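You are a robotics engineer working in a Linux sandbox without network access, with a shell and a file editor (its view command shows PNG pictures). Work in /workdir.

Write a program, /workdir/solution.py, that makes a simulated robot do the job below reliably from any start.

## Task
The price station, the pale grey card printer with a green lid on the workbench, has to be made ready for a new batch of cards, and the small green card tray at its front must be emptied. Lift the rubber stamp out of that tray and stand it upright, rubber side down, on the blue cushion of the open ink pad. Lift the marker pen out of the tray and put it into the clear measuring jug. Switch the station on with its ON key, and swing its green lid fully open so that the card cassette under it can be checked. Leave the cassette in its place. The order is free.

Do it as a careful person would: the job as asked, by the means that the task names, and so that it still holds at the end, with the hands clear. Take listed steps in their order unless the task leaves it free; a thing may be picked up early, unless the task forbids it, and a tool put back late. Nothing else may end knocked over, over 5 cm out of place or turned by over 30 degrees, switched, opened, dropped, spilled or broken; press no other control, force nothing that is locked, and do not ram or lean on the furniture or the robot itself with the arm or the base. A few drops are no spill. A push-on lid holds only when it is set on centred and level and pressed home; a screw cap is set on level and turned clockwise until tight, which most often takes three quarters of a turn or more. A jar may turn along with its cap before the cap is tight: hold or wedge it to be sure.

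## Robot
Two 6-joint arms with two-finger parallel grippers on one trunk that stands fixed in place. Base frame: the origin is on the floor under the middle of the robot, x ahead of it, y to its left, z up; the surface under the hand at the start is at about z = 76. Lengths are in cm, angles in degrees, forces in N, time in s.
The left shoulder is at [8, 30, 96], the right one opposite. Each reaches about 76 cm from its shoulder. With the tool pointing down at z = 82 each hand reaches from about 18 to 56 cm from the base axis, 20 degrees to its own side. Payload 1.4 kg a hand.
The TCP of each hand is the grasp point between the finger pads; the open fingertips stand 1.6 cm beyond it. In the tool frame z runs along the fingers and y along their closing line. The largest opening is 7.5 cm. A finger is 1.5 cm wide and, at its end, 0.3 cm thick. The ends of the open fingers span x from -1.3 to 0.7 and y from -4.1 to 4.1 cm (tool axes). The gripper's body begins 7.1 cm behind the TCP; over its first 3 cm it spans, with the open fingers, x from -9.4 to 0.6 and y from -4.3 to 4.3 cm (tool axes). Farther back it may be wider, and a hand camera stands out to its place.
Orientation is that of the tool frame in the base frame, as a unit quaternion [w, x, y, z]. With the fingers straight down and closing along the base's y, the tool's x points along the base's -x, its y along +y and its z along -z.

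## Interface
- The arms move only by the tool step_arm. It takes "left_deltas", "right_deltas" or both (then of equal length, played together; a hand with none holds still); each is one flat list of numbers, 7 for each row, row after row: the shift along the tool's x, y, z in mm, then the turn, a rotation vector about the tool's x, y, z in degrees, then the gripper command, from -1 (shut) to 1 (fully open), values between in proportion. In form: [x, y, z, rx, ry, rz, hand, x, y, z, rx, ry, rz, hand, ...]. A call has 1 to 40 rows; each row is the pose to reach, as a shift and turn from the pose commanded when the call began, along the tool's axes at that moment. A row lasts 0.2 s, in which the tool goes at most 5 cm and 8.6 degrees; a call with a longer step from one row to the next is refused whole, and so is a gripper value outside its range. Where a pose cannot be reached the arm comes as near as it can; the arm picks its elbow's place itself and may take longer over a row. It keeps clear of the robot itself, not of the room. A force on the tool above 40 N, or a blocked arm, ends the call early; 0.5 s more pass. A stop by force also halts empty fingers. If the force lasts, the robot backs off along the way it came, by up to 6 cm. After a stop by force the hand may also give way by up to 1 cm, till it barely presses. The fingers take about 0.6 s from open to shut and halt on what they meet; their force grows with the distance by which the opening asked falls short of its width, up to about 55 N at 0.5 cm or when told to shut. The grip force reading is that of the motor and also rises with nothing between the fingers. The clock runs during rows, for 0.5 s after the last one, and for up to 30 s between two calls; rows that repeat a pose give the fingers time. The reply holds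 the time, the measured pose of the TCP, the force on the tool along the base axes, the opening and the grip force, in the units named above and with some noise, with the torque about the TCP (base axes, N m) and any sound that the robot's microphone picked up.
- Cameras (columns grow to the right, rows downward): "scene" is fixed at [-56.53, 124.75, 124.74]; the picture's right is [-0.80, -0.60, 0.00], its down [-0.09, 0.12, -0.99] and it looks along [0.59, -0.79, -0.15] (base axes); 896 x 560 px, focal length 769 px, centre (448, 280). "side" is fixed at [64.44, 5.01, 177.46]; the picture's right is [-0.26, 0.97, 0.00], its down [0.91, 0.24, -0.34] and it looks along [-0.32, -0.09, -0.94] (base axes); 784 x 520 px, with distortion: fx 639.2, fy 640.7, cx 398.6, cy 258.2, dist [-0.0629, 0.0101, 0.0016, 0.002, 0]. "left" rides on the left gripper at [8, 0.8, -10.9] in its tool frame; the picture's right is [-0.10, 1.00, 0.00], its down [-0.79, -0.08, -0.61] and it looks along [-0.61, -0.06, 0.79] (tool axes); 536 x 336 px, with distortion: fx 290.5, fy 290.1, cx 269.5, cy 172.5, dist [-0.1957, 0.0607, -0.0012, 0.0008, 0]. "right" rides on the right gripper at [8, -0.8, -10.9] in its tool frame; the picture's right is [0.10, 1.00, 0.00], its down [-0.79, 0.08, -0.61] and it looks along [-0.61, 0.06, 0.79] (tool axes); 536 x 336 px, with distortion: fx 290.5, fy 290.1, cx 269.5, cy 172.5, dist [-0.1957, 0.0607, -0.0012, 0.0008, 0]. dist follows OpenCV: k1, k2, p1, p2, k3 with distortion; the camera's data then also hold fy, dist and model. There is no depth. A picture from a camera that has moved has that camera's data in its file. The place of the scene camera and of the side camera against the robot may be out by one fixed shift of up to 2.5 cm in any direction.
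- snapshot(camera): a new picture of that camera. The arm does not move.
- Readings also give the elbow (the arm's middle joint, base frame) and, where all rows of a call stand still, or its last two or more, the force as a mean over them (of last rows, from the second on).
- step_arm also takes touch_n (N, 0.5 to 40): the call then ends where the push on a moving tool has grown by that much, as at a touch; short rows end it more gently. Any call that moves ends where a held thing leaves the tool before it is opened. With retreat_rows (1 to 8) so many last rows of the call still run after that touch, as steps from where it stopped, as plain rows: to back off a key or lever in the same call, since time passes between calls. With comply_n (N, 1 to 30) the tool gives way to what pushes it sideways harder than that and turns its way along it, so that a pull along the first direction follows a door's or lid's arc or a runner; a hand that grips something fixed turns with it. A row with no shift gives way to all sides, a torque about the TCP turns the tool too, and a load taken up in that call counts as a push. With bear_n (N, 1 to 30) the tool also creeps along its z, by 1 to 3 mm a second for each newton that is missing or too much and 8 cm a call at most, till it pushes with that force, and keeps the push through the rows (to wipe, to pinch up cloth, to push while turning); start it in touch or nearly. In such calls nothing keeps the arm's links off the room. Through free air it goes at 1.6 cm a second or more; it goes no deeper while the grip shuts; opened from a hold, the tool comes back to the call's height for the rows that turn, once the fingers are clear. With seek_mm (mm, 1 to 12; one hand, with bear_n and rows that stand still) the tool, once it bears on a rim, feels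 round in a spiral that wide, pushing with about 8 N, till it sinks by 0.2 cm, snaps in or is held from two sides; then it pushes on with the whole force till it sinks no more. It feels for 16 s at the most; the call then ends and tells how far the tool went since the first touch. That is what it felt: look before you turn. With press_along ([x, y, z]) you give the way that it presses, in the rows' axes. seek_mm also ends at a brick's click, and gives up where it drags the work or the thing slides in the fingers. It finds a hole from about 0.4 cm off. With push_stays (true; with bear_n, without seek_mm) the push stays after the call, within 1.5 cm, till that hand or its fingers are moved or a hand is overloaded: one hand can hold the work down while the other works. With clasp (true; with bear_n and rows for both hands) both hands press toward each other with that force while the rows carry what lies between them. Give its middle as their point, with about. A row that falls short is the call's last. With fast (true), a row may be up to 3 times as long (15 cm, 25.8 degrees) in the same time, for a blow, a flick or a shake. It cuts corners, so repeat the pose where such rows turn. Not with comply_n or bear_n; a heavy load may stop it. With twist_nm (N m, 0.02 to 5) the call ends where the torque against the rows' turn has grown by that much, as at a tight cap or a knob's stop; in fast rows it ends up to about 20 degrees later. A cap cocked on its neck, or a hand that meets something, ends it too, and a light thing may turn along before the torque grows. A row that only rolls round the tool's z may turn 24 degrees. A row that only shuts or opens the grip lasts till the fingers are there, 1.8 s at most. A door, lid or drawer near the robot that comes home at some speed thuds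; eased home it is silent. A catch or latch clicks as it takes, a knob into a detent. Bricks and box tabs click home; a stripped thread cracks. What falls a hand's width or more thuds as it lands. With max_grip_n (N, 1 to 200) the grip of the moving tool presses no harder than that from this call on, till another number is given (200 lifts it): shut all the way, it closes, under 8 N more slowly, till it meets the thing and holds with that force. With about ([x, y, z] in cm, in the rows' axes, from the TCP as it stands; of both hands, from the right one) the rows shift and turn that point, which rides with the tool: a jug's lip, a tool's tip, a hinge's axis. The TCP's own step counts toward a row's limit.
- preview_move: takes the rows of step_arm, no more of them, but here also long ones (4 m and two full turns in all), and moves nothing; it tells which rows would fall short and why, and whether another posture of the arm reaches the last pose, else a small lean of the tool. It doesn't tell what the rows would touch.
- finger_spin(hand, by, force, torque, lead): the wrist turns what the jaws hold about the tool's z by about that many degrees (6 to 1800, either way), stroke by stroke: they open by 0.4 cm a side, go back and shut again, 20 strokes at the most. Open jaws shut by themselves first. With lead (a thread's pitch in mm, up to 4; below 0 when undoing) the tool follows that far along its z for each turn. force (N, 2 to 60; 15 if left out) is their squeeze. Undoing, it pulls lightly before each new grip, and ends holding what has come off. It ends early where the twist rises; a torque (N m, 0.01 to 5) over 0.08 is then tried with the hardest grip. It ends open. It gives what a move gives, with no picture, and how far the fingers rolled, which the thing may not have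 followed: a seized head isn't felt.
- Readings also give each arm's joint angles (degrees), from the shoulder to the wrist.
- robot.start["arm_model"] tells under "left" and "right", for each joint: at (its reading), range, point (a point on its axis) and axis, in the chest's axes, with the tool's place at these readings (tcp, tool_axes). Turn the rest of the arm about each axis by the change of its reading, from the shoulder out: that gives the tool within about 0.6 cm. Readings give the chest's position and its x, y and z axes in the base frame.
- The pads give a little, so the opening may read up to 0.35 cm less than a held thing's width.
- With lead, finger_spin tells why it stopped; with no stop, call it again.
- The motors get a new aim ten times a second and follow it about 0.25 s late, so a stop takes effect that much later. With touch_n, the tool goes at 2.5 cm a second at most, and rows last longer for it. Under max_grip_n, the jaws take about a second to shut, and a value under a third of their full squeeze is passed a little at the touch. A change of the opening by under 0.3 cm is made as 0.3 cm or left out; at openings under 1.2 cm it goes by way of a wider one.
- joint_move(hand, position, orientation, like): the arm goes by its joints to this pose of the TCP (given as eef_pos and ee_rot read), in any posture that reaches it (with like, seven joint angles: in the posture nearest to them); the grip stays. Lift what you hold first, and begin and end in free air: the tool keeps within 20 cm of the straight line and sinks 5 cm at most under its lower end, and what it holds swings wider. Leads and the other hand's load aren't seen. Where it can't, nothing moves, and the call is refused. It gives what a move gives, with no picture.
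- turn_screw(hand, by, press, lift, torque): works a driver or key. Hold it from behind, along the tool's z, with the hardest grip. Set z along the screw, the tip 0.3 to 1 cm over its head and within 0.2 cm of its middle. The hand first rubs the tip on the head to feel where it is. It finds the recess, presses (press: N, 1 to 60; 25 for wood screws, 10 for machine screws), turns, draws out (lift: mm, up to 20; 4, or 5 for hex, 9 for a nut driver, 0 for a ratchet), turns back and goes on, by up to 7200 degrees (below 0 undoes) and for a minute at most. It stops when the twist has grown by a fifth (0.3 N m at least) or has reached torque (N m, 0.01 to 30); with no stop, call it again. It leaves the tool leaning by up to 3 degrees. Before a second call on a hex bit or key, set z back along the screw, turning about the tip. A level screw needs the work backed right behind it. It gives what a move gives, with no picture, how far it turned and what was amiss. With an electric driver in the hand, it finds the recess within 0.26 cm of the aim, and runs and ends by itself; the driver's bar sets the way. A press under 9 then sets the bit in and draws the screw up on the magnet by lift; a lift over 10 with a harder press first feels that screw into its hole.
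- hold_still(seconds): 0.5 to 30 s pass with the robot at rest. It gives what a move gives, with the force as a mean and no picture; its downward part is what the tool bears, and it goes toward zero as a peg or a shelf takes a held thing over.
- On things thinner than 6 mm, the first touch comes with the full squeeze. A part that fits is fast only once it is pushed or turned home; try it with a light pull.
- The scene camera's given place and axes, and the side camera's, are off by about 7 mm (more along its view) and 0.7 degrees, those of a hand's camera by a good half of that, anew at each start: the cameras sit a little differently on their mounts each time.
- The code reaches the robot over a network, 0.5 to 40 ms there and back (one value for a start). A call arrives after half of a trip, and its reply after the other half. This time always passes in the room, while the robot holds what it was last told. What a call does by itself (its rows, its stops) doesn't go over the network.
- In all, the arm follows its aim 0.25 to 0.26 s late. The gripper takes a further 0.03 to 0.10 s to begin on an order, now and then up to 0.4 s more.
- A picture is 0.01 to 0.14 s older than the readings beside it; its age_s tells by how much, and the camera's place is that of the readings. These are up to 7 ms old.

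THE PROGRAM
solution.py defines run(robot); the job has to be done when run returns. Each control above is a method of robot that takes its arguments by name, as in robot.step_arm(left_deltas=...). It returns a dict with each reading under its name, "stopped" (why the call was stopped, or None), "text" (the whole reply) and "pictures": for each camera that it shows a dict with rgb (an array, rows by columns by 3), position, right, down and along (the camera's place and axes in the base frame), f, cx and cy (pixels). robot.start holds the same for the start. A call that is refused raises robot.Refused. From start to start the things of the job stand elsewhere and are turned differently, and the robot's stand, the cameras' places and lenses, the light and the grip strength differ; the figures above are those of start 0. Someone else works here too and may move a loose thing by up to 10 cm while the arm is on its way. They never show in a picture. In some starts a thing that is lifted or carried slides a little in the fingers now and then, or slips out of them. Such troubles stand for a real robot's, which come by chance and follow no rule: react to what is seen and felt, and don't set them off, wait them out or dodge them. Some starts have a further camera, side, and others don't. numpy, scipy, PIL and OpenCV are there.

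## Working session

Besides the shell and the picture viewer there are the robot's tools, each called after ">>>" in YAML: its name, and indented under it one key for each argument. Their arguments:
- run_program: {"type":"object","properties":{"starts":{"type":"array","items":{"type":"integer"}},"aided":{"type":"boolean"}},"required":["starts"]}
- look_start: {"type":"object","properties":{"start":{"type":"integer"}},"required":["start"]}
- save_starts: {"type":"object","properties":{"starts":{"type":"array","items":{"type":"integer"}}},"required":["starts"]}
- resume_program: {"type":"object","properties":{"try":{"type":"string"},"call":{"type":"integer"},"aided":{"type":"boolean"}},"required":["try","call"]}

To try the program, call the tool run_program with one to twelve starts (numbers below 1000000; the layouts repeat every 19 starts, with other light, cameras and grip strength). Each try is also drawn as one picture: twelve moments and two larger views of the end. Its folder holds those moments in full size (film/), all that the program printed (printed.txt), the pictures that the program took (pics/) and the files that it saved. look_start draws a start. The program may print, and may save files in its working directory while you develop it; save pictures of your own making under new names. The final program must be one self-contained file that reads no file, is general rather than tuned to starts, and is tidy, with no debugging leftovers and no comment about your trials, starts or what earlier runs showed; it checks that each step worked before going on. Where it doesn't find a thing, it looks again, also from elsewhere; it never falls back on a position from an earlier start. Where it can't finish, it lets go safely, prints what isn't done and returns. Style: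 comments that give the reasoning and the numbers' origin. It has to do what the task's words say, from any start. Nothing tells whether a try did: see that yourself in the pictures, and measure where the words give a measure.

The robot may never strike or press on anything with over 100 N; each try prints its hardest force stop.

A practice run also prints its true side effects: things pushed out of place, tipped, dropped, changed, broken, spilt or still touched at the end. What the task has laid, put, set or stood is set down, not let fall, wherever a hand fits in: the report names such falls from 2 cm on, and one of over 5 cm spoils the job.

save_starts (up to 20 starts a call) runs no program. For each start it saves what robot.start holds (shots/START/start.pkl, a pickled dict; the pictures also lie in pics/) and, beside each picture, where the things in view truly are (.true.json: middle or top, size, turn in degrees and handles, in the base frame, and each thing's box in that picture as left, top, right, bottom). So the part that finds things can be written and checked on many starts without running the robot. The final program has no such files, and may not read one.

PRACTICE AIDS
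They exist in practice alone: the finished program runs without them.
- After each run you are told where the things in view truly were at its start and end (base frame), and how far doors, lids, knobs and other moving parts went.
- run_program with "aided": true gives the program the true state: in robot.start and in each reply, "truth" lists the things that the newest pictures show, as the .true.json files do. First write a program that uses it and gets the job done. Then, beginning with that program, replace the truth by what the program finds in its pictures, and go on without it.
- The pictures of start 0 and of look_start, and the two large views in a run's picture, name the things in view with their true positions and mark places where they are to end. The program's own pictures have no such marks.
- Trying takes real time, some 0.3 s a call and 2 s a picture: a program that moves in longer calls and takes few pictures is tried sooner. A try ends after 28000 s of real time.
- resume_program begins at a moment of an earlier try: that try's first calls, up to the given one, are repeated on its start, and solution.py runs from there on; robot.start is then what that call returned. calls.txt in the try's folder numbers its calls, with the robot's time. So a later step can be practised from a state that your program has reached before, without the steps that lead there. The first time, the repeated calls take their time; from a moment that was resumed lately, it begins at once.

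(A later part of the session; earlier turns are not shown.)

```bash
cd /workdir && cat src/40_world.py src/50_job.py
```

```text
# --------------------------------------------------------------------------------------------------
# The bench: what stands where, and how a hand gets about without touching it
# --------------------------------------------------------------------------------------------------
class Unfinished(Exception):
    """A step cannot be completed; the text says why."""


def block(pose, x0, x1, y0, y1, z0, z1):
    """An obstacle, as the function that gives points' distances from it."""
    middle, half = np.array([x0 + x1, y0 + y1, z0 + z1]) / 2, np.array([x1 - x0, y1 - y0, z1 - z0]) / 2

    def distance(points):
        beyond = abs(pose.inverse(points) - middle) - half
        return norm(beyond.clip(0)) + beyond.max(-1).clip(max=0)
    return distance


def tube(centre, inner, outer, top):
    """An upright tube that ends at the height `top`."""
    def distance(points):
        beside = abs(norm(points[..., :2] - centre[:2]) - (inner + outer) / 2) - (outer - inner) / 2
        above = points[..., 2] - top
        return np.hypot(beside.clip(0), above.clip(0)) + np.maximum(beside, above).clip(max=0)
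    return distance


def ball(centre, radius):
    return lambda points: norm(points - centre) - radius


class Bench:
    """The things' last seen poses, and the two arms that move among them."""

    def __init__(self, robot):
        self.left, self.right = self.arms = Arm(robot, "left"), Arm(robot, "right")
        self.station = None
        self.where = {}

    def other(self, arm):
        return self.left if arm is self.right else self.right

    def ground(self, place):
        """The height above the bench of what a thing at this place rests on; None where nothing can be."""
        x, y, _ = self.station.inverse(place)
        reached = min(norm((place - arm.chain.points[0])[:2]) for arm in self.arms) < 76
        if not reached or place[0] < 14 or (x > -2 and abs(y) < 9):
            return None
        if -9.6 < x < -2 and abs(y) < 6.2:
            return TRAY_FLOOR
        on_pad = PAD in self.where and (abs(self.where[PAD].inverse(place)[:2]) < (5.5, 3.6)).all()
        return PAD.top if on_pad else 0

    def obstacles(self, but=()):
        """Everything that stands still, `but` for the things that the hand is to touch."""
        found = [block(Pose(), -12, 15, -47, 47, 80, 87.5)]  # the robot's own plate, then its columns
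        found += [tube(arm.chain.points[0], -5, 5, 100) for arm in self.arms]
        if self.station is None:
            return found + [block(Pose(), 15, 100, -60, 60, 0, TABLE + 19)]  # as tall as the station, anywhere
        found += [block(self.station, -9.6, 0, -6.2, 6.2, 0, 3.1), block(self.station, -2.4, 18, -9.2, 9.2, 0, 12.8),
                  block(self.station, 1.2, 18, -9.2, 9.2, 0, 14.7), block(self.station, 12, 18, -9.2, 9.2, 0, 18.6)]
        for thing, pose in self.where.items():
            if thing not in but:
                found += thing.obstacles(pose)
        return found

    def clearance(self, tools, points, obstacles, floor=TABLE):
        """For each tool pose, how near the hand's points come to an obstacle or to the height `floor`."""
        placed = np.array([tool(points) for tool in tools], np.float32)
        return np.min([(placed[..., 2] - floor).min(1), *(distance(placed).min(1) for distance in obstacles)], 0)

    def other_arm(self, arm):
        """The other arm as a chain of balls, from its elbow to its fingers and camera."""
        other = self.other(arm)
        joints = other.chain.forward(other.angles[None])[2][0]
        line = [*np.linspace(joints[2], joints[3], 4), *other.pose([(-4.4, 0, -17), (-4.4, 0, -8), (0, 0, -2)])]
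        return [ball(point, 7) for point in line] + [ball(other.pose((8.5, 0, -11.5)), 4)]

    def travel(self, arm, goal):
        """Take the hand to a pose by the lowest of a few ways that keeps 3 cm from everything."""
        here = arm.pose
        start, end = arm.angles, arm.chain.solve([goal])[0][0]
        ways = [[end]]
        for height in (5, 10, 16):
            over_start, over_end = arm.chain.solve([here.moved(height * Z), goal.moved(height * Z)])[0]
            ways += [[over_start, end], [over_end, end], [over_start, over_end, end]]
        # The last resort is to lean back from the shoulder, which lifts the hand and draws it in.
        ways += [[start - back, end - back, end] for back in np.outer((15, 30), (0, 1, 0, 0, 0, 0))]
        points, obstacles = arm.points, self.obstacles() + self.other_arm(arm)

        def shortfall(way):
            tools = arm.chain.poses(arm.sweep(way, 1.5, start))
            room = self.clearance(tools, points, obstacles, TABLE + 0.5)
            ramp = 0.3 * np.arange(len(room))  # the ends may lie nearer than that, so the need grows from them
            return max(0, (np.minimum(np.minimum(room[0] + ramp, room[-1] + ramp[::-1]) - 0.3, 3) - room).max())

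        arm.follow(min(ways, key=shortfall), pace=2.0 if arm.load else 3.0)

    def view(self, arm):
        """A view from an arm's camera, less what the other hand and the hands' loads hide."""
        view = arm.view()
        view.hide(self.other(arm).pose(hand_points(self.other(arm).opening)))
        for holder in self.arms:
            for part in holder.load.thing.parts if holder.load else ():
                view.hide((holder.pose @ holder.load.grip.inverse)(part.points), margin=8)
        return view

    def look(self, arm, target, distance=30, tilt=15, swing=0):
        """Point an arm's camera at a place, as near to the wished stance as it can, and take a view.

        `swing` turns the line of sight about the place, from the one that starts at the arm's base.
        The place is put 24 degrees off the fingers' direction, in the picture's unhidden upper half.
        """
        heading = bearing(target - arm.chain.points[0]) + swing
        changes = np.array(list(itertools.product((0, 5, 10, 16, 24), range(-20, 31, 10), range(-45, 46, 15))))
        tools = [Pose.pinned((8, 0, -10.9) + (distance + farther) * rot(Y, -24) @ Z, target, pointing(tilt + up, heading + round_))
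                 for farther, up, round_ in changes]
        room = self.clearance(tools, arm.points, self.obstacles() + self.other_arm(arm), TABLE + 1)
        ease = np.minimum(np.minimum(arm.chain.solve(tools)[1] / 5, room / 3), 1)
        self.travel(arm, tools[np.argmax(ease - norm(changes / (100, 200, 300)))])
        return self.view(arm)

    # ---------------------------------------------------------------------------------- calibration
    def sight_station(self, arm, view):
        """The station's pose in a view, allowing for an arm that still points some degrees wrong."""
        guesses, tool = [] if self.station is None else [self.station], arm.pose.p
        for pixel in view.blobs(lambda red, green, blue: (green - red > 0.4) & (green > blue)):
            label = view.onto(pixel, TABLE + ON_LABEL[2])
            if label is None:
                continue
            for error in itertools.product((-4, 0, 4), (-4, 0, 4), (0,)):
                place = view.onto(pixel, (tool + turn(error) @ (label - tool))[2])
                guesses += [Pose.pinned(ON_LABEL, place, turn(error) @ rot(Z, yaw)) for yaw in range(-45, 46, 5)]
        fits = [seen for seen in search(view, STATION, guesses, (2, 2, 2, 5, 5, 8)) if seen.share > 0.65 and seen.length > 70]
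        return max(fits, key=lambda seen: seen.share).pose if fits else None

    def adjust(self, sightings):
        """Find the joint errors under which all sightings show one level station in one place."""
        def misses(unknown):
            station = Pose.level(*unknown[12:])
            terms = [unknown[:12] / np.tile((1, 3, 3, 3, 1, 3), 2), [(unknown[14] - TABLE) / 0.3]]
            for arm, readings, seen in sightings:
                read, true = arm.chain.poses([readings, readings + unknown[:12].reshape(2, 6)[self.arms.index(arm)]])
                shift, rotation = (true @ seen @ DECK).gap_to(station @ DECK)  # the fits are surest about the deck
                terms += [shift / 0.15, rotation / 0.4, (true.p - read.p) / 1.2]  # the fingertips are off by mm only
            return np.concatenate(terms)

        arm, readings, seen = sightings[0]
        first = arm.chain.poses(readings)[0] @ seen
        solution = least_squares(misses, [*np.zeros(12), *first.p, first.yaw]).x
        self.left.errors, self.right.errors = solution[:12].reshape(2, 6)
        self.station = Pose.level(*solution[12:])

    def calibrate(self):
        """Calibrate both cameras and both arms, and find the station on the way."""
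        pictures = {arm: [arm.reply["pictures"][arm.hand]] for arm in self.arms}
        for arm in self.arms:
            # Straight up first: the fingers begin low, perhaps even within the jug.
            arm.slide(Pose((*arm.pose.p[:2], TABLE + 24), arm.pose.R), pace=2)
            pictures[arm].append(arm.picture())
        sightings = []
        for arm in (self.right, self.left):
            inward, parked = -np.sign(arm.chain.points[0][1]), arm.chain.points[0] * (1, 1, 0) + (24, 0, TABLE + 27)
            self.travel(arm, Pose(parked + (2, 16 * inward, -2), pointing(3, 55 * inward)))
            arm.calibrate_camera([*pictures[arm], arm.picture()])
            count, places = 0, itertools.cycle([(55, -12), (55, 12), (55, -35), (55, 35)])
            for stance in [(36, 20, 0), (32, 20, -30 * inward), (26, 35, -15 * inward), (38, 10, 15 * inward),
                           (30, 25, 0), (34, 30, -20 * inward), (32, 15, -10 * inward)]:
                target = np.array([*next(places), TABLE + 8]) if self.station is None else self.station((-3, 0, 8))
                seen = self.sight_station(arm, self.look(arm, target, *stance))
                if seen is not None:
                    sightings.append((arm, arm.readings, arm.pose.inverse @ seen))
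                    self.adjust(sightings)
                    count += 1
                if count == 3:
                    break
            if not count:
                raise Unfinished(f"the {arm.hand} hand's camera did not find the price station")
            self.park(arm)

    def park(self, arm):
        """Draw an arm back before its shoulder, high over the bench and out of the other's way."""
        self.travel(arm, Pose(arm.chain.points[0] * (1, 1.1, 0) + (24, 0, TABLE + 27), pointing(10)))


# --------------------------------------------------------------------------------------------------
# Finding and moving the loose things
# --------------------------------------------------------------------------------------------------
Goal = namedtuple("Goal", "over final cost")  # a thing's pose before it is lowered, and after
Plan = namedtuple("Plan", "worth arm grip goals")  # grip: the tool's pose in the thing's frame
HOVER = 4.5  # a hand pauses this far over its work to look: the open fingertips then clear the knob


class Mover(Bench):

    def spot(self, thing, view):
        """Whether a view shows a thing; if so, its pose is noted."""
        view = thing.telling(view)
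        fits = thing.search(view, self.ground)
        if thing in self.where:
            fits.append(fit(view, thing.parts, self.where[thing], thing.slack))
        fits = [seen for seen in fits if thing.believes(seen)]
        if fits:
            self.where[thing] = max(fits, key=lambda seen: seen.share ** 2 * seen.length).pose
        return bool(fits)

    def nearer_arm(self, place):
        return min(self.arms, key=lambda arm: norm(place - arm.chain.points[0]))

    def make_way(self, arm):
        """Park the other arm, unless it is parked or would carry a load beyond the bench's edge."""
        other = self.other(arm)
        if not other.load and (other.pose.p[0] > 32 or abs(other.pose.p[1]) < 30 or other.pose.p[2] < TABLE + 24):
            self.park(other)

    def survey(self):
        """Views of the bench from one place after another, the likeliest first."""
        for arm, x, y, distance, tilt in [
                (self.left, 46, 18, 42, 10), (self.right, 38, -4, 38, 5), (self.left, 30, 18, 36, -5),
                (self.left, 46, 38, 40, 10), (self.right, 52, 8, 36, 15), (self.left, 42, -2, 34, 10),
                (self.right, 36, -20, 30, 0), (self.left, 60, 22, 34, 20), (self.left, 30, 42, 32, -5)]:
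            self.make_way(arm)
            yield self.look(arm, np.array([x, y, TABLE + 2]), distance, tilt)

    def find(self, thing):
        """Look for a thing where it was last seen, and then all over the bench."""
        if thing in self.where:
            place = self.where[thing](thing.spot)
            arm = self.nearer_arm(place)
            self.make_way(arm)
            if self.spot(thing, self.look(arm, place, thing.distance)):
                return
        for view in self.survey():
            if self.spot(thing, view):
                return
        raise Unfinished(f"the {thing.name} is nowhere to be seen")

    def clutter(self):
        """An obstacle that stands for all of the front of the bench that is not seen to be bare wood."""
        corner = np.array([10, -40])
        cells = np.dstack([*(np.indices((60, 90)) + corner[:, None, None]), np.full((60, 90), TABLE)])
        bare = np.zeros(cells.shape[:2], bool)
        for view in self.overviews:
            red, green, blue = np.moveaxis(np.log(cv2.blur(view.colours(view.project(cells)), (2, 2))), -1, 0)
            wood = view.shows(cells) & (abs(red - blue) < 0.15) & (abs(red - green) < 0.1)
            if wood.any():
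                bare |= wood & (abs(green - np.median(green[wood])) < 0.6)
        # Closing the small gaps overlooks the stains and knots in the wood.
        bare = cv2.morphologyEx(bare.astype(np.uint8), cv2.MORPH_CLOSE, np.ones((3, 3)))
        room = cv2.distanceTransform(np.pad(bare[1:-1, 1:-1], 1), cv2.DIST_L2, 5)

        def distance(points):
            i, j = np.moveaxis((points[..., :2] - corner).round().astype(int).clip(0, (59, 89)), -1, 0)
            return np.hypot(room[i, j], (points[..., 2] - TABLE - 3).clip(0))  # flat things, up to a sponge's height
        return distance

    def ease(self, arm, thing, over, final, extra=()):
        """How comfortable it is to lower the hand from each tool pose to its partner.

        1 means 12 degrees to the joints' limits and 1.5 cm to everything else; below 0 it is impossible.
        """
        points, obstacles = hand_points(thing.opening), self.obstacles(but=[thing]) + list(extra)
        ease = np.min([self.clearance(tools, points, obstacles, floor=0) for tools in (over, final)], 0) / 1.5
        body = points[points[:, 2] < -3]  # the fingertips are meant to come near the bench
        ease = np.minimum(ease, self.clearance(final, body, [], floor=TABLE) / 1.2).clip(max=1)
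        for tools in (final, over):
            hopeful = np.flatnonzero(ease > 0)
            if len(hopeful):
                ease[hopeful] = np.minimum(ease[hopeful], arm.chain.solve([tools[i] for i in hopeful])[1] / 12)
        if JUG in self.where:
            # The clear handle cannot be seen well, so keep out of the whole ring that it may be in.
            handle = tube(self.where[JUG].p, 6, 10.2, TABLE + JUG.height - 1)
            ease -= 0.5 * (1 - self.clearance(final, points, [handle], floor=0) / 1.5).clip(0, 1)
        return ease

    def worths(self, arm, thing, grips, goals, extra=()):
        """A table of how well an arm serves each goal (columns) with each grip (rows)."""
        pairs = list(itertools.product(grips, goals))
        ease = self.ease(arm, thing, [goal.over @ grip for grip, goal in pairs],
                         [goal.final @ grip for grip, goal in pairs], extra)
        return ease.reshape(len(grips), len(goals)) - [goal.cost for goal in goals]

    def plan(self, thing, goals):
        """Choose arm and grip to take a thing to a goal, or else to a bare place from which that can be done."""
        def resting(pose):
            return Goal(pose.moved(HOVER * Z), pose, 0)

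        pose = self.where[thing]
        grips, costs = zip(*thing.grips(pose))
        take = {arm: self.worths(arm, thing, grips, [resting(pose)])[:, 0] - costs for arm in self.arms}
        give = {arm: self.worths(arm, thing, grips, goals).max(1) - costs for arm in self.arms}
        plans = [Plan(min(take[arm][i], give[arm][i]), arm, grip, None) for arm in self.arms for i, grip in enumerate(grips)]
        direct = max(plans, key=lambda plan: plan.worth)
        if direct.worth > 0.4:
            return direct

        self.overviews = list(itertools.islice(self.survey(), 1, 3))
        clutter = self.clutter()
        rest = min(thing.rests, key=lambda rest: abs(lean(rest) - lean(pose)))
        places = [Pose.level(x, y, TABLE, yaw) @ rest
                  for x in range(22, 50, 3) for y in range(-24, 40, 3) for yaw in thing.turns[::3]]
        room = self.clearance(places, thing.corners, self.obstacles(but=[thing]) + [clutter], floor=0) / 4
        stops = [resting(places[i]) for i in np.argsort(-room, kind="stable")[:max(50, (room > 0.6).sum())]]
        room = np.sort(room)[::-1][:len(stops)].clip(max=1)

        def leg(merits):
            """For each stop, the worth of the best of the twelve best grips, with its arm and grip."""
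            best = sorted(((merit, k, i) for k, arm in enumerate(self.arms) for i, merit in enumerate(merits[arm])), reverse=True)[:12]
            best = [entry for entry in best if entry[0] > min(0, best[0][0] - 0.01)]
            table = [np.minimum(merit, self.worths(self.arms[k], thing, [grips[i]], stops, [clutter])[0]) for merit, k, i in best]
            return np.max(table, 0), [(self.arms[best[row][1]], grips[best[row][2]]) for row in np.argmax(table, 0)]

        (first, holds), (second, _) = leg(take), leg(give)
        detour = np.array([norm(stop.final.p - pose.p) for stop in stops])
        worth = np.min([first, second, room], 0) + 0.1 * (first + second + room) / 3 - detour / 500
        best = worth.argmax()
        relay = Plan(worth[best] - 0.1, *holds[best], [stops[best]])
        choice = max(direct, relay, key=lambda plan: plan.worth)
        if choice.worth < -0.3:
            raise Unfinished(f"no hand can get at the {thing.name} and take it where it belongs")
        return choice

    def take(self, thing, arm, grip):
        """Look at a thing from just above its grip, close the fingers on it and lift it."""
        self.make_way(arm)
        arm.set_opening(thing.opening)
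        planned = self.where[thing] @ grip
        self.travel(arm, planned.moved(HOVER * Z))
        if not self.spot(thing, self.view(arm)):
            raise Mishap(f"the {thing.name} is not under the hand")
        grip = min((other @ grip for other in thing.twins), key=lambda grip: norm((self.where[thing] @ grip).gap_to(planned)[1]))
        tool = self.where[thing] @ grip
        shift, rotation = planned.gap_to(tool)
        if norm(shift) > 2 or norm(rotation) > 12:
            raise Mishap(f"the {thing.name} has moved")
        arm.settle(tool.moved(2 * Z), within=0.4)
        arm.settle(tool)
        arm.set_opening(0)
        if not arm.holds(thing.width):
            arm.set_opening(thing.opening)
            arm.slide(tool.moved(HOVER * Z))
            raise Mishap(f"the fingers missed the {thing.name}")
        arm.load = Load(thing, grip, self.where.pop(thing))
        arm.slide(tool.moved(HOVER * Z))

    def check_load(self, arm):
        """See how the load sits in the fingers now: it may have slid, or turned about their closing line."""
        thing, grip, home = arm.load
        view, tool = arm.view(), arm.pose
        if not arm.holds(thing.width):
            raise Mishap(f"the {thing.name} has left the fingers")
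        fits = [fit(view, thing.parts, tool @ Pose(R=rot(Y, turned)) @ grip.inverse, (0.7, 0.15, 0.7, 2, 8, 2), 16, tool)
                for turned in (0, -15, 15, -30, 30)]
        seen = max(fits, key=lambda seen: seen.share ** 2 * seen.length)
        print("   load", thing.name, round(seen.share, 2), round(seen.length), (grip.inverse).gap_to(tool.inverse @ seen.pose), arm.opening)
        if seen.share > 0.5:
            arm.load = Load(thing, seen.pose.inverse @ tool, home)

    def watch(self, arm, target):
        """See where the target is just now: from the hand over it, or else from the other hand."""
        place = self.where[target](target.spot)
        if not self.spot(target, self.view(arm)) and not self.spot(target, self.look(self.other(arm), place, target.distance + 4)):
            self.find(target)

    def put(self, arm, goals, target=None):
        """Carry the load over the best of goals(), see that all is still as thought, and set it down."""
        def best_goal():
            options = goals()
            worths = self.worths(arm, arm.load.thing, [arm.load.grip], options)[0]
            return options[worths.argmax()]

        goal = best_goal()
        for _ in range(4):
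            self.travel(arm, goal.over @ arm.load.grip)
            self.check_load(arm)
            if target:
                self.watch(arm, target)
            goal = best_goal()
            if norm(arm.pose.p - (goal.over @ arm.load.grip).p) < 3:
                return self.lower(arm, goal)
        raise Mishap(f"the {arm.load.thing.name} cannot be brought over its place")

    def lower(self, arm, goal):
        """The arm gives 2 N per cm, so going 0.7 cm too deep sets a thing down for sure and does no harm."""
        thing, grip, _ = arm.load
        over, final = goal.over @ grip, goal.final @ grip
        arm.settle(over, within=0.4)
        arm.settle(final.moved(Z), within=0.2)
        arm.slide(final.moved(-0.7 * Z), pace=0.5)
        print("   lowered", arm.pose.gap_to(final))
        arm.set_opening(thing.opening)
        arm.load, self.where[thing] = None, goal.final
        arm.slide(final.moved(2 * Z))
        arm.slide(over.moved(2 * Z))
```

```bash
cd /workdir && cat src/60_steps.py; for f in dev/exp7.py dev/exp9.py dev/log.py dev/rp.py dev/calls.py dev/t_plan.py dev/dry.py; do echo "### $f"; cat $f; done
```

```text
class Job(Mover):

    def stamp_goals(self):
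        """On the cushion's middle and along it; a turn of 10 degrees still leaves 1 cm on either side."""
        finals = [(self.where[PAD] @ Pose(R=rot(Z, flip + yaw)), abs(yaw) / 100) for flip in (0, 180) for yaw in (-10, 0, 10)]
        return [Goal(final.moved(3 * Z), final, cost) for final, cost in finals]

    def pen_goals(self):
        """Either end on the jug's floor, leaning away from the hand so that it sinks against the far wall."""
        jug, goals = self.where[JUG].p, []
        headings = {15 * round(bearing(jug - arm.chain.points[0]) / 15) + turned for arm in self.arms for turned in range(-30, 31, 15)}
        for heading, upper, (slant, gap, cost) in itertools.product(
                headings, (1, -1), [(20, 0, 0), (12, 0, 0.05), (4, 0, 0.1), (-5, 1, 0.4), (-12, 2, 0.55)]):
            def standing(slant, foot):
                R = rot(Z, heading) @ rot(Y, slant - 90) @ rot(Z, 90 - 90 * upper)
                return Pose.pinned(-upper * PEN.end * X, jug + rot(Z, heading) @ foot, R)

            # The foot is set back so that the hand, 11.5 cm up the pen, is 1.5 cm past the jug's axis.
            back = np.clip(1.5 - 11.5 * np.sin(np.radians(slant)), -2.4, 2.4)
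            final = standing(slant, (back, 0, JUG.floor + PEN.radius * np.sin(np.radians(abs(slant))) + gap))
            goals.append(Goal(standing(slant - 15, (0, 0, JUG.height + 2.5)), final, cost))
        return goals

    def station_in(self, view, parts=STATION):
        """The station's pose in a close view, which is free of what is left of the arm's errors."""
        seen = fit(view, parts, self.station, (0.7, 0.7, 0.7, 1, 1, 1.5), pivot=self.station @ DECK)
        print("   station", round(seen.share, 2), round(seen.length), (self.station @ DECK).gap_to(seen.pose @ DECK))
        if seen.share < 0.6:
            raise Mishap("the price station does not look as it did")
        return seen.pose

    def easiest(self, arm, ways):
        """The first of some ways (tool poses in the station's frame) with room in the joints and round the hand."""
        def ease(way):
            tools = [self.station @ tool for tool in way]
            things = [obstacle for thing, pose in self.where.items() for obstacle in thing.obstacles(pose)]
            return min(arm.chain.solve(tools)[1].min() / 15, self.clearance(tools, hand_points(6.5), things).min() / 2, 1)
        return max(ways, key=ease)

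    def switch_on(self):
        arm = self.nearer_arm(self.station.p)
        self.make_way(arm)
        keys = [Pose.pinned(fingertip(tilt), ON_KEY, pointing(tilt, yaw)) for tilt in (25, 35, 45) for yaw in (10, 25, -10)]
        key, over = self.easiest(arm, [(key, key.moved(3 * Z)) for key in keys])
        arm.set_opening(0)
        self.travel(arm, self.station @ over)
        for force in (12,):
            station = self.station_in(self.view(arm))
            arm.settle(station @ key.moved(0.7 * Z))
            arm.slide(station @ key, pace=0.3)
            pressing = arm.strained(-force * Z)
            arm.follow([pressing, pressing, arm.angles, *arm.chain.solve([station @ over])[0]])
            self.view(arm)

    def lid_angle(self, view, station):
        """How far the lid stands open in a view."""
        hinge = station @ Pose(HINGE)
        fits = [fit(view, LID, station @ lid(angle), (0.2, 0.2, 0.2, 0.3, 6, 0.3), pivot=hinge) for angle in range(0, 97, 8)]
        seen = max(fits, key=lambda seen: seen.share ** 2 * seen.length)
        print("   lid", round(seen.share, 2), round(seen.length), turn_of(station.R.T @ seen.pose.R))
        return turn_of(station.R.T @ seen.pose.R)[1]

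    def swing_lid(self, arm, start):
        """Pinch the tab by its sides, so that it can turn between the pads, and lead it round the hinge."""
        def pinch(angle, tilts):
            return Pose.pinned((-0.1, 0, 1.0), lid(angle)(TAB), pointing(np.interp(angle, (0, LID_STOP), tilts)))

        def reached():
            tab = station.inverse(arm.pose((-0.1, 0, 1.0))) - HINGE
            return np.degrees(np.arctan2(tab[2], -tab[0]) - np.arctan2((TAB - HINGE)[2], (HINGE - TAB)[0]))

        def arc(first, last):
            return arm.chain.solve([station @ pinch(angle, tilts) for angle in [*np.arange(first, last, 4), last]])[0]

        choices = [(first, last) for last in (50, 60, 70) for first in (25, 35, 45)]
        ways = [[pinch(angle, tilts) for angle in (0, 30, 60, LID_STOP + 5)] for tilts in choices]
        tilts = choices[ways.index(self.easiest(arm, ways))]
        print("   tilts", tilts)
        tool = pinch(start, tilts)
        arm.set_opening(6.5)
        self.travel(arm, self.station @ tool.moved(2.5 * Z))
        station = self.station_in(self.view(arm), STATION[:4] + STATION[5:] if start > 3 else STATION)
        arm.settle(station @ tool)
        arm.set_opening(0, force=200)
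        if arm.holds(TAB_WIDTH):
            pulls = [arm.strained(force * station.R @ lid(start).R @ Z) for force in range(6, 38, 3)]
            for pull in pulls:
                arm.follow([pull], onward=True)
                print("   pull", round(reached(), 1), arm.reply[f"{arm.hand}_ft_force"])
                if reached() > start + 8:
                    break
            arm.follow(arc(reached(), LID_STOP), onward=True)
            for beyond in (5, 10, 15, 20):
                print("   swung", round(reached(), 1), arm.reply[f"{arm.hand}_ft_force"], arm.opening)
                before = reached()
                arm.follow(arc(LID_STOP + beyond, LID_STOP + beyond), onward=True)
                if reached() > LID_STOP - 4 and reached() - before < 1.5:
                    break
            print("   swung", round(reached(), 1), arm.reply[f"{arm.hand}_ft_force"], arm.opening)
            self.view(arm)
            arm.follow([arm.angles], onward=True)
        arm.set_opening(6.5)
        arm.slide(arm.pose.moved(station.R @ (-3, 0, 2)))
        arm.slide(arm.pose.moved(station.R @ (-4, 0, 0)))
### dev/exp7.py
def body(robot):
    b=Job(robot); b.calibrate()
    K=np.r_[np.array(TRUTH['price station lid']['centre'][:2])-[6.8,0],76]
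    print('station',b.station.p-K,b.station.yaw)
    def err(t):
        T=TRUTH; M=b.station@Pose(-K); w=b.where[t]
        if t is PAD: p=M(T['pad']['top'])
        if t is JUG: j=T['measuring jug']; p=M(np.r_[j['centre'][:2],76]-1.35*rot(Z,j['yaw'])@X)
        if t is PEN: p=M(T['marker pen']['centre'])
        if t is STAMP: p=M(T['rubber stamp']['centre'])-3.9*Z
        print('  found',t.name,w.p,round(w.yaw),'err',w.p-p)
    b.where[STAMP]=b.station@Pose((-6.2,-2.5,2.4)); b.where[PEN]=b.station@Pose((-9.2,3.2,3.3))
    for t in (STAMP,PEN,JUG,PAD): b.find(t); err(t)
    b.find(JUG); err(JUG)
    for thing,target,goals in ((PEN,JUG,b.pen_goals),(STAMP,PAD,b.stamp_goals)):
        for i in range(3):
            plan=b.plan(thing,goals()); print('plan',thing.name,round(plan.worth,2),plan.arm.hand,plan.grip.p,plan.goals and (plan.goals[0].final.p,plan.goals[0].final.yaw))
            b.take(thing,plan.arm,plan.grip)
            if plan.goals:
                b.put(plan.arm,lambda:plan.goals); b.find(thing); err(thing)
            else:
                b.put(plan.arm,goals,target); err(target); b.view(b.other(plan.arm)); b.look(plan.arm,b.where[target].p+4*Z,24,0); b.look(plan.arm,b.where[target].p+4*Z,30,20); break
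        if thing is PEN: del b.where[PEN]
    b.switch_on()
    b.swing_lid(b.right,0)
    for a in [(30,25,0),(28,20,-30),(28,20,30)]:
        v=b.look(b.right,b.station((8,0,17)),*a); b.lid_angle(v,b.station_in(v,STATION[:4]+STATION[6:]))
    b.park(b.right)
run=_logged(body)
### dev/exp9.py
def lit(view,station):
    grid=np.stack(np.meshgrid([12.53],np.linspace(-6,6,80),np.linspace(14.7,17.5,20)),-1)[:,0]
    c=view.colours(view.project(station(grid)))[view.shows(station(grid))]
    return (c[:,2]>4*np.median(c[:,2])).mean()
def body(robot):
    b=Job(robot); b.calibrate()
    b.where[STAMP]=b.station@Pose((-6.2,-2.5,2.4))
    arm=b.right
    keys = [Pose.pinned(fingertip(tilt), ON_KEY, pointing(tilt, yaw)) for tilt in (25, 35, 45) for yaw in (10, 25, -10)]
    key, over = b.easiest(arm, [(key, key.moved(3 * Z)) for key in keys])
    arm.set_opening(0); b.travel(arm, b.station @ over.moved(Z))
    station = b.station_in(b.view(arm))
    for name,p1,p2,force in [('fast',2,2,8),('slowfast',0.3,3,9),('mid',1,1,7)]:
        out=[]
        for i in range(5):
            arm.settle(station @ key.moved(2.5 * Z),within=0.3)
            touch,up=arm.chain.solve([station@key,station@over])[0]; pressing=touch+arm.strained(-force*Z)-arm.angles
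            rows=arm.sweep([touch],p1,arm.angles)[1:]+arm.sweep([pressing,pressing,touch,up],p2,touch)[1:]
            arm.follow(rows,pace=3.2); n=arm.reply['text'].count('click'); out.append((n,int(lit(b.view(arm),station)>0.02)))
        print(name,out)
    def rep(t): print('  ',t,'tip',station.inverse(arm.pose((0.07,0,1.6))),'w',arm.opening,arm.reply['right_finger_force'],'F',arm.reply['right_ft_force'],'lid',TRUTH['price station lid']['now'],TRUTH['price station']['centre'][:2],TRUTH['price station']['yaw'])
    R=pointing(70,0,90)
    def tip(x,z): return Pose.pinned((0.07,0,1.6),np.array([x,0,z]),R)
    b.travel(arm, b.station @ tip(-1.5,15)); station=b.station_in(b.view(arm))
    arm.settle(station@tip(0,13.1)); rep('before')
    arm.slide(station@tip(0.2,12.0),pace=0.5); rep('down')
    arm.slide(arm.pose.moved(np.array([2.4-station.inverse(arm.pose((0.07,0,1.6)))[0],0,0])),pace=0.5); rep('in'); b.view(arm)
    for w in (1.5,3,4.5):
        arm.grip=2*w/7.5-1; arm.follow(arm.chain.solve([arm.pose.moved(0.75*np.array([.34,0,.94]))])[0],max_grip_n=200); rep(f'open {w}')
    b.view(arm)
    arm.set_opening(0); rep('shut')
    def push(a): return station@Pose.pinned((0.07,0.28*np.sign(R[2,1]),1.6),lid(a)((3.9,0,13.45)),R)
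    for a in (20,35,50,65,80,88,92,92,92,95,95):
        arm.slide(push(a)); rep(f'push {a} {arm.pose.gap_to(push(a))[0]}')
    b.view(arm)
    arm.slide(arm.pose.moved(-6*X)); arm.slide(arm.pose.moved(-3*X)); rep('end'); arm.set_opening(7.5); b.view(arm)
    for a in [(30,25,0),(28,20,-30),(28,10,25)]:
        v=b.look(b.right,b.station((5,0,15)),*a)
    b.park(b.right)
run=_logged(body)
### dev/log.py


# ---- development logging (not part of the final program)
import pickle as _pickle, time as _time, traceback as _tb
np.set_printoptions(precision=2, suppress=True, linewidth=170)
LOG = []; CALLS = []
TRUTH = {}
class _Proxy:
    def __init__(s, robot):
        s._r = robot; s.start = robot.start; s.Refused = robot.Refused; s.n = 0; s._truth(robot.start)
    def _truth(s, r):
        for t in r.get('truth') or []: TRUTH[t['name']] = t
    def __getattr__(s, k):
        f = getattr(s._r, k)
        def call(**kw):
            r = f(**kw); s.n += 1; s._truth(r)
            if k != 'snapshot': CALLS.append((s.n, k, {a: b for a, b in kw.items()}, {a: b for a, b in r.items() if a not in ('pictures', 'truth')}))
            if r.get('stopped'): print('   [call %d %s stopped: %s]' % (s.n, k, r['stopped']))
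            for line in r.get('text', '').split('\n'):
                if 'heard' in line and 'click' not in line: print('   [call %d %s]' % (s.n, line))
            return r
        return call
_view = Arm.view
def _logged_view(arm):
    picture = arm.picture(); v = arm.view_of(picture)
    LOG.append(dict(hand=arm.hand, call=arm.robot.n, picture={k: x for k, x in picture.items() if k != 'rgb'},
                    png=cv2.imencode('.png', picture['rgb'])[1], reply={k: x for k, x in arm.reply.items() if k not in ('pictures', 'truth', 'text')},
                    errors=arm.errors.copy(), mount=arm.mount_error.copy(), bench=arm.bench, truth=dict(TRUTH), where={t.name: (p.p, p.R) for t, p in BENCH[0].where.items()},
                    loads={a.hand: (a.load.thing.name, a.load.grip.p, a.load.grip.R) for a in BENCH[0].arms if a.load},
                    station=None if BENCH[0].station is None else (BENCH[0].station.p, BENCH[0].station.R)))
    v.index = len(LOG) - 1
    return v
Arm.view = _logged_view
BENCH = [None]
_binit = Bench.__init__
def _bench_init(s, robot): _binit(s, robot); BENCH[0] = s
Bench.__init__ = _bench_init
def _logged(body):
    def run(robot):
        t = _time.time(); p = _Proxy(robot)
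        try: body(p)
        except Exception: _tb.print_exc(file=__import__('sys').stdout)
        b = BENCH[0]
        _pickle.dump(dict(views=LOG, calls=CALLS, start={k: x for k, x in robot.start.items() if k != 'pictures'}, errors={a.hand: a.errors for a in b.arms},
                          station=None if b.station is None else (b.station.p, b.station.R)), open('log.pkl', 'wb'))
        print('calls', p.n, 'views', len(LOG), 'real s', round(_time.time() - t), 'cpu', round(_time.process_time()))
    return run
### dev/rp.py
import sys; sys.path.insert(0,'/workdir')
from lib import *
import lib,pickle,glob,time
from mont import mont
np.set_printoptions(precision=2,suppress=True,linewidth=170)
class Fake: pass
def load(d,final=False):
    """views of a run; final: use the last calibration for all"""
    L=pickle.load(open(f'/workdir/runs/{d}/log.pkl','rb')); r=Fake(); r.start=L['start']; b=Bench(r); V=[]
    b.station=Pose(*L['station']) if L['station'] else None
    for e in L['views']:
        a=b.left if e['hand']=='left' else b.right
        a.note(e['reply']); a.errors=L['errors'][e['hand']] if final else e['errors']; a.mount_error=e['mount']; a.bench=e['bench']
        rgb=cv2.imdecode(e['png'],1); v=a.view_of({**e['picture'],'rgb':rgb}); v.raw=rgb; v.hand=e['hand']; v.tool=a.pose; v.truth=e['truth']; v.call=e['call']; v.opening=a.opening; v.reply=e['reply']; V.append(v)
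    return b,V
def truth_pose(b,T,name):
    K=np.r_[np.array(T['price station lid']['centre'][:2])-[6.8,0],76]; M=b.station@Pose(-K)
    if name=='pad': t=T['pad']; return M@Pose.level(*t['top'],t['yaw'])
    if name=='jug': t=T['measuring jug']; return M@Pose(np.r_[t['centre'][:2],76]-1.35*rot(Z,t['yaw'])@X,rot(Z,t['yaw']))
    if name=='pen': t=T['marker pen']; return M@Pose.level(*t['centre'],t['yaw'])
    if name=='stamp': t=T['rubber stamp']; return M@Pose.level(*t['centre'][:2],t['foot_top_z'][0],t['yaw'])
def draw(view,parts=None,pose=None,im=None,s=2,gain=True):
    if im is None:
        raw=view.raw.astype('f4'); raw=(raw*(min(2,110/raw[:150].mean()) if gain else 1)).clip(0,255).astype('u1')
        im=cv2.resize(raw[...,::-1],None,fx=s,fy=s,interpolation=cv2.INTER_CUBIC)
    if parts is not None:
        P,px,n,ok=view.edges(parts,pose,2)
        for u,o in zip(view.project(pose(P)),ok): cv2.circle(im,tuple((u*s+(s-1)/2).round().astype(int)),max(1,s//2) if s>1 else 0,(0,255,0) if o else (255,0,255),-1)
    return im
def crop(im,view,p,w=110,h=90,s=2):
    u=(view.project(p)*s).astype(int); x=int(np.clip(u[0]-w*s,0,im.shape[1]-2*w*s)); y=int(np.clip(u[1]-h*s,0,im.shape[0]-2*h*s))
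    return im[y:y+2*h*s,x:x+2*w*s]
if __name__=='__main__':
    b,V=load(sys.argv[1]); ids=list(map(int,sys.argv[2:])) or range(len(V))
    mont([draw(V[i],s=1) for i in ids],'/workdir/v/a.png',3 if len(ids)<=12 else 4,1 if len(ids)<=12 else .75,labels=[f'{i} {V[i].hand} c{V[i].call}' for i in ids])
### dev/calls.py
from rp import *
d=sys.argv[1]; a,z=int(sys.argv[2]),int(sys.argv[3])
L=pickle.load(open(f'/workdir/runs/{d}/log.pkl','rb')); b,V=load(d)
for n,k,kw,r in L['calls']:
    if a<=n<=z:
        hs=[h for h in('left','right') if h+'_deltas' in kw] or sys.argv[4:5] or ['right']; h=hs[0]
        arm=getattr(b,h); arm.note(r); arm.errors=L['errors'][h]; P=b.station.inverse@arm.pose
        rows=np.array(kw.get(h+'_deltas',[0]*7)).reshape(-1,7)
        print(n,k[:4],h[0],len(rows),'t%.1f'%r['clock'],'tcp',P.p,'tip',P((0.65,0,1.6)),'tilt%.0f'%np.degrees(np.arcsin(-P.R[2,0])),'F',r[h+'_ft_force'],'w',arm.opening,'q',arm.readings.round(0),r['stopped'] or '',' '.join(l for l in r['text'].split('\n') if 'heard' in l or 'reach' in l)[:90])
### dev/t_plan.py
from rp import *
from summ import truth
import os; os.chdir('/workdir')
def scene(s,jit=None):
    r=Fake(); r.start=pickle.load(open(f'/workdir/shots/{s}/start.pkl','rb')); b=Job(r); T=truth(s)
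    b.station=Pose(np.r_[np.array(T['price station lid']['centre'][:2])-[6.8,0],76])
    for n,t in dict(pen=PEN,stamp=STAMP,pad=PAD,jug=JUG).items(): b.where[t]=truth_pose(b,T,n)
    c=T['ink pad']; case=Pose.level(*c['centre'],c['yaw']); K=b.station.p
    if jit is not None:
        d=np.r_[jit[1],0]; b.where[jit[0]]=b.where[jit[0]].moved(d)
        if jit[0] is PAD: case=case.moved(d)
    ob=[block(case,-5.5,5.5,-7.2,7.2,-9,99),block(Pose(K),-99,-34,-99,99,-9,99),block(Pose(K),-99,99,-99,-16,-9,99),block(Pose(K),-9,3,50,60,-9,99)]
    b.clutter=lambda:(lambda P:np.hypot(np.min([o(P) for o in ob],0).clip(0),(P[...,2]-TABLE-3).clip(0)))
    b.survey=lambda:iter([0,0,0])
    return b
def show(b,th,goals):
    out=[]
    for _ in range(3):
        t=time.time()
        try: p=b.plan(th,goals())
        except Unfinished as e: out.append('FAIL'); break
        tool=b.where[th]@p.grip; tl=np.degrees(np.arcsin(-tool.R[2,0]))
        if p.goals is None:
            G=goals(); w=b.worths(p.arm,th,[p.grip],G)[0]; g=G[w.argmax()]; f=g.final@p.grip
            out.append(f'{p.arm.hand[0]} {p.worth:.2f} t{tl:.0f} GOAL t{np.degrees(np.arcsin(-f.R[2,0])):.0f} c{g.cost} {time.time()-t:.0f}s'); break
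        b.where[th]=p.goals[0].final; out.append(f'{p.arm.hand[0]} {p.worth:.2f} t{tl:.0f} ->{b.where[th].p[:2].round()} y{b.where[th].yaw:.0f} {time.time()-t:.0f}s')
    return ' ; '.join(out)
if __name__=='__main__':
  for s in map(int,sys.argv[1:]):
    b=scene(s); a=show(b,PEN,b.pen_goals); del b.where[PEN]; print(s,'pen',a,'|| stamp',show(b,STAMP,b.stamp_goals),flush=True)
### dev/dry.py
# kinematic dry run without pictures is not possible; only check that the pieces import and plan
import sys; sys.path.insert(0,'/workdir')
from lib import *
import pickle,time
class R:
    def __init__(s,n):
        s.start=pickle.load(open(f'/workdir/shots/{n}/start.pkl','rb')); s.state=dict(s.start); s.ch={h:Chain(s.start,h) for h in('left','right')}; s.calls=0
    def step_arm(s,**kw):
        s.calls+=1
        for h in('left','right'):
            if h+'_deltas' in kw:
                rows=np.array(kw[h+'_deltas']).reshape(-1,7); assert len(rows)<=40
                d=np.diff(np.vstack([np.zeros(7),rows]),axis=0); assert norm(d[:,:3]).max()<50,d
                Rs=[np.eye(3)]+[turn(r) for r in rows[:,3:6]]; assert max(norm(turn_of(a.T@b)) for a,b in zip(Rs,Rs[1:]))<8.6
                p=Pose(s.state[h+'_eef_pos'],Rotation.from_quat(np.roll(s.state[h+'_ee_rot'],-1)).as_matrix())@Pose(rows[-1,:3]/10,turn(rows[-1,3:6]))
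                q,m=s.ch[h].solve([p]); s.state=dict(s.state); s.state.update({h+'_eef_pos':p.p,h+'_ee_rot':np.roll(Rotation.from_matrix(p.R).as_quat(),1),h+'_joint angles':np.insert(q[0],2,0),h+'_gripper_width':(rows[-1,6]+1)*3.75,'stopped':None})
                if s.verbose: print(h,len(rows),p.p.round(1),q[0].round(),m.round())
        return s.state
    verbose=True
    def hold_still(s,seconds): return s.state
    def snapshot(s,camera): return s.start
if __name__=='__main__':
    r=R(0); b=Bench(r); t=time.time()
    def sight(arm,view): return Pose((55,-12,76))
    b.sight_station=sight; b.calibrate(); print(time.time()-t)
```

```bash
cd /workdir; ls runs; cat mont.py
```

```text
003_start0
004_start11
004_start3
004_start4
004_start8
005_start11
005_start4
005_start7
006_start1
006_start13
006_start18
006_start3
006_start5
006_start8
007_start0
008_start0
009_start0
010_start0
010_start1
010_start2
011_start0
011_start2
import sys,cv2,numpy as np
def mont(files,out,cols=3,scale=1.0,labels=None):
    ims=[cv2.imread(f) if isinstance(f,str) else f for f in files]
    h=max(i.shape[0] for i in ims); w=max(i.shape[1] for i in ims)
    rows=(len(ims)+cols-1)//cols
    M=np.zeros((rows*h,cols*w,3),np.uint8)
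    for k,i in enumerate(ims):
        i=i.copy()
        lab=labels[k] if labels else (files[k][-28:] if isinstance(files[k],str) else str(k))
        cv2.putText(i,lab,(4,16),0,0.5,(0,255,255),1)
        M[(k//cols)*h:(k//cols)*h+i.shape[0],(k%cols)*w:(k%cols)*w+i.shape[1]]=i
    if scale!=1: M=cv2.resize(M,None,fx=scale,fy=scale,interpolation=cv2.INTER_AREA if scale<1 else cv2.INTER_CUBIC)
    cv2.imwrite(out,M)
if __name__=='__main__':
    mont(sys.argv[4:],sys.argv[1],int(sys.argv[2]),float(sys.argv[3]))
```

View /workdir/start0/pics/000_side.png

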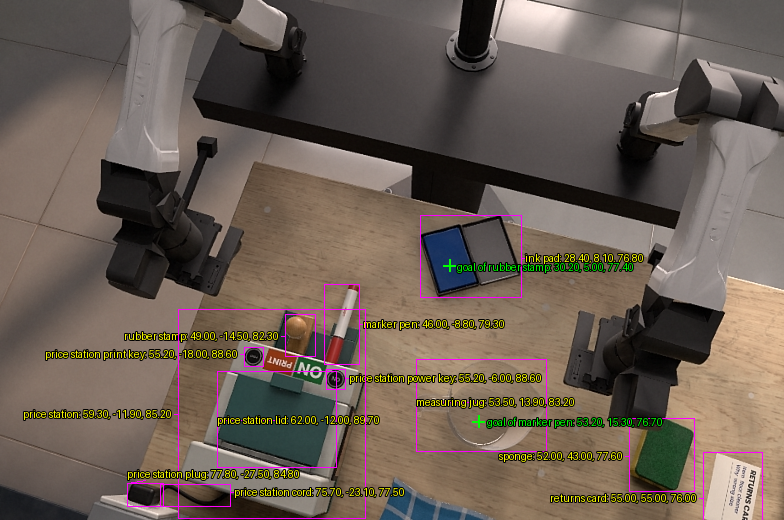

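```bash
cd /workdir && ls runs/009_start0 runs/009_start0/film; cat runs/009_start0/printed.txt; cd dev && python3 rp.py 009_start0 20 21 22 23 24 25 26 29 30 31 32 33
```

```text
runs/009_start0:
calls.txt
film
film.png
log.pkl
pics
printed.txt
solution.py

runs/009_start0/film:
00_0s.png
01_19s.png
02_43s.png
03_60s.png
04_80s.png
05_98s.png
06_123s.png
07_149s.png
08_177s.png
09_208s.png
10_245s.png
11_282s.png
station [-0.43 -0.2  -0.06] -0.5251911537829421
  found rubber stamp [ 48.62 -14.17  78.12] -179 err [ 0.07  0.47 -0.22]
  found marker pen [45.54 -8.55 79.29] 0 err [-0.06  0.36  0.05]
  found measuring jug [52.71 14.99 75.87] 0 err [-0.3  -0.05 -0.07]
  found ink pad [29.36  5.05 77.65] 30 err [-0.57  0.02  0.31]
  found measuring jug [52.74 15.05 75.97] 0 err [-0.27  0.02  0.03]
plan marker pen 0.68 right [-2.94  0.    1.03] (array([40.  , -3.  , 76.85]), np.float64(36.0))
   load marker pen 0.83 15 (array([-0.13,  0.  , -0.47]), array([-0.04, -0.16, -0.35])) 1.59
   lowered (array([-0.02,  0.03, -0.45]), array([ 0.08, -0.01, -0.04]))
  found marker pen [40.57 -3.37 76.88] 36 err [0.02 0.2  0.14]
plan marker pen 0.71 left [-5.45  0.    0.91] None
   load marker pen 0.8 16 (array([-0.18,  0.01, -0.12]), array([-0.12, -4.41, -0.29])) 1.59
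   load marker pen 0.91 18 (array([ 0.02, -0.06,  0.01]), array([ 0.72, -2.97, -0.71])) 1.59
   lowered (array([-0.07, -0.02,  0.32]), array([ 0.09,  0.24, -0.03]))
  found measuring jug [53.2  24.43 76.24] 0 err [-0.13  0.31  0.3 ]
plan rubber stamp 0.95 right [0.47 0.1  6.04] None
   load rubber stamp 0.75 19 (array([-0.09, -0.04, -0.16]), array([0.77, 0.73, 0.85])) 3.03
   lowered (array([-0.11, -0.28,  0.32]), array([-0.47,  0.23, -0.14]))
  found ink pad [29.35  4.92 77.75] 30 err [-0.58 -0.11  0.41]
   station 0.95 103 (array([ 0.08, -0.05,  0.26]), array([ 0.19, -0.1 ,  0.12]))
   [call 161 heard: click]
   [call 164 heard: click]
   [call 165 heard: click]
   tilts (25, 60)
   station 1.0 98 (array([ 0.06, -0.09,  0.29]), array([ 0.05, -0.14, -0.02]))
   pull 1.6 [8.3, 4.6, -2.2]
   pull 2.2 [2.3, 2.6, -7.3]
   pull 2.7 [8.4, 4.4, -6.6]
   pull 3.1 [-3.8, -0.6, -13.2]
   pull 39.7 [-4.5, -1.2, -10.7]
   swung 68.9 [-9.4, -0.8, 3.1] 4.33
   swung 79.5 [-11.1, -2.3, 1.1] 4.37
   swung 88.7 [-11.6, -2.5, 0.5] 4.33
   swung 95.3 [-12.4, -2.8, -0.2] 4.33
   swung 101.7 [-12.4, -2.4, 0.1] 4.37
   station 0.34 10 (array([-0.08, -0.39,  0.09]), array([ 0.14, -0.03,  0.12]))
Traceback (most recent call last):
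  File "solution.py", line 1223, in run
    try: body(p)
         ~~~~^^^
  File "solution.py", line 1256, in body
    v=b.look(b.right,b.station((8,0,17)),*a); b.lid_angle(v,b.station_in(v,STATION[:4]+STATION[6:]))
                                                            ~~~~~~~~~~~~^^^^^^^^^^^^^^^^^^^^^^^^^^^
  File "solution.py", line 1107, in station_in
    raise Mishap("the price station does not look as it did")
<run_path>.Mishap: the price station does not look as it did
calls 193 views 39 real s 302 cpu 19
```

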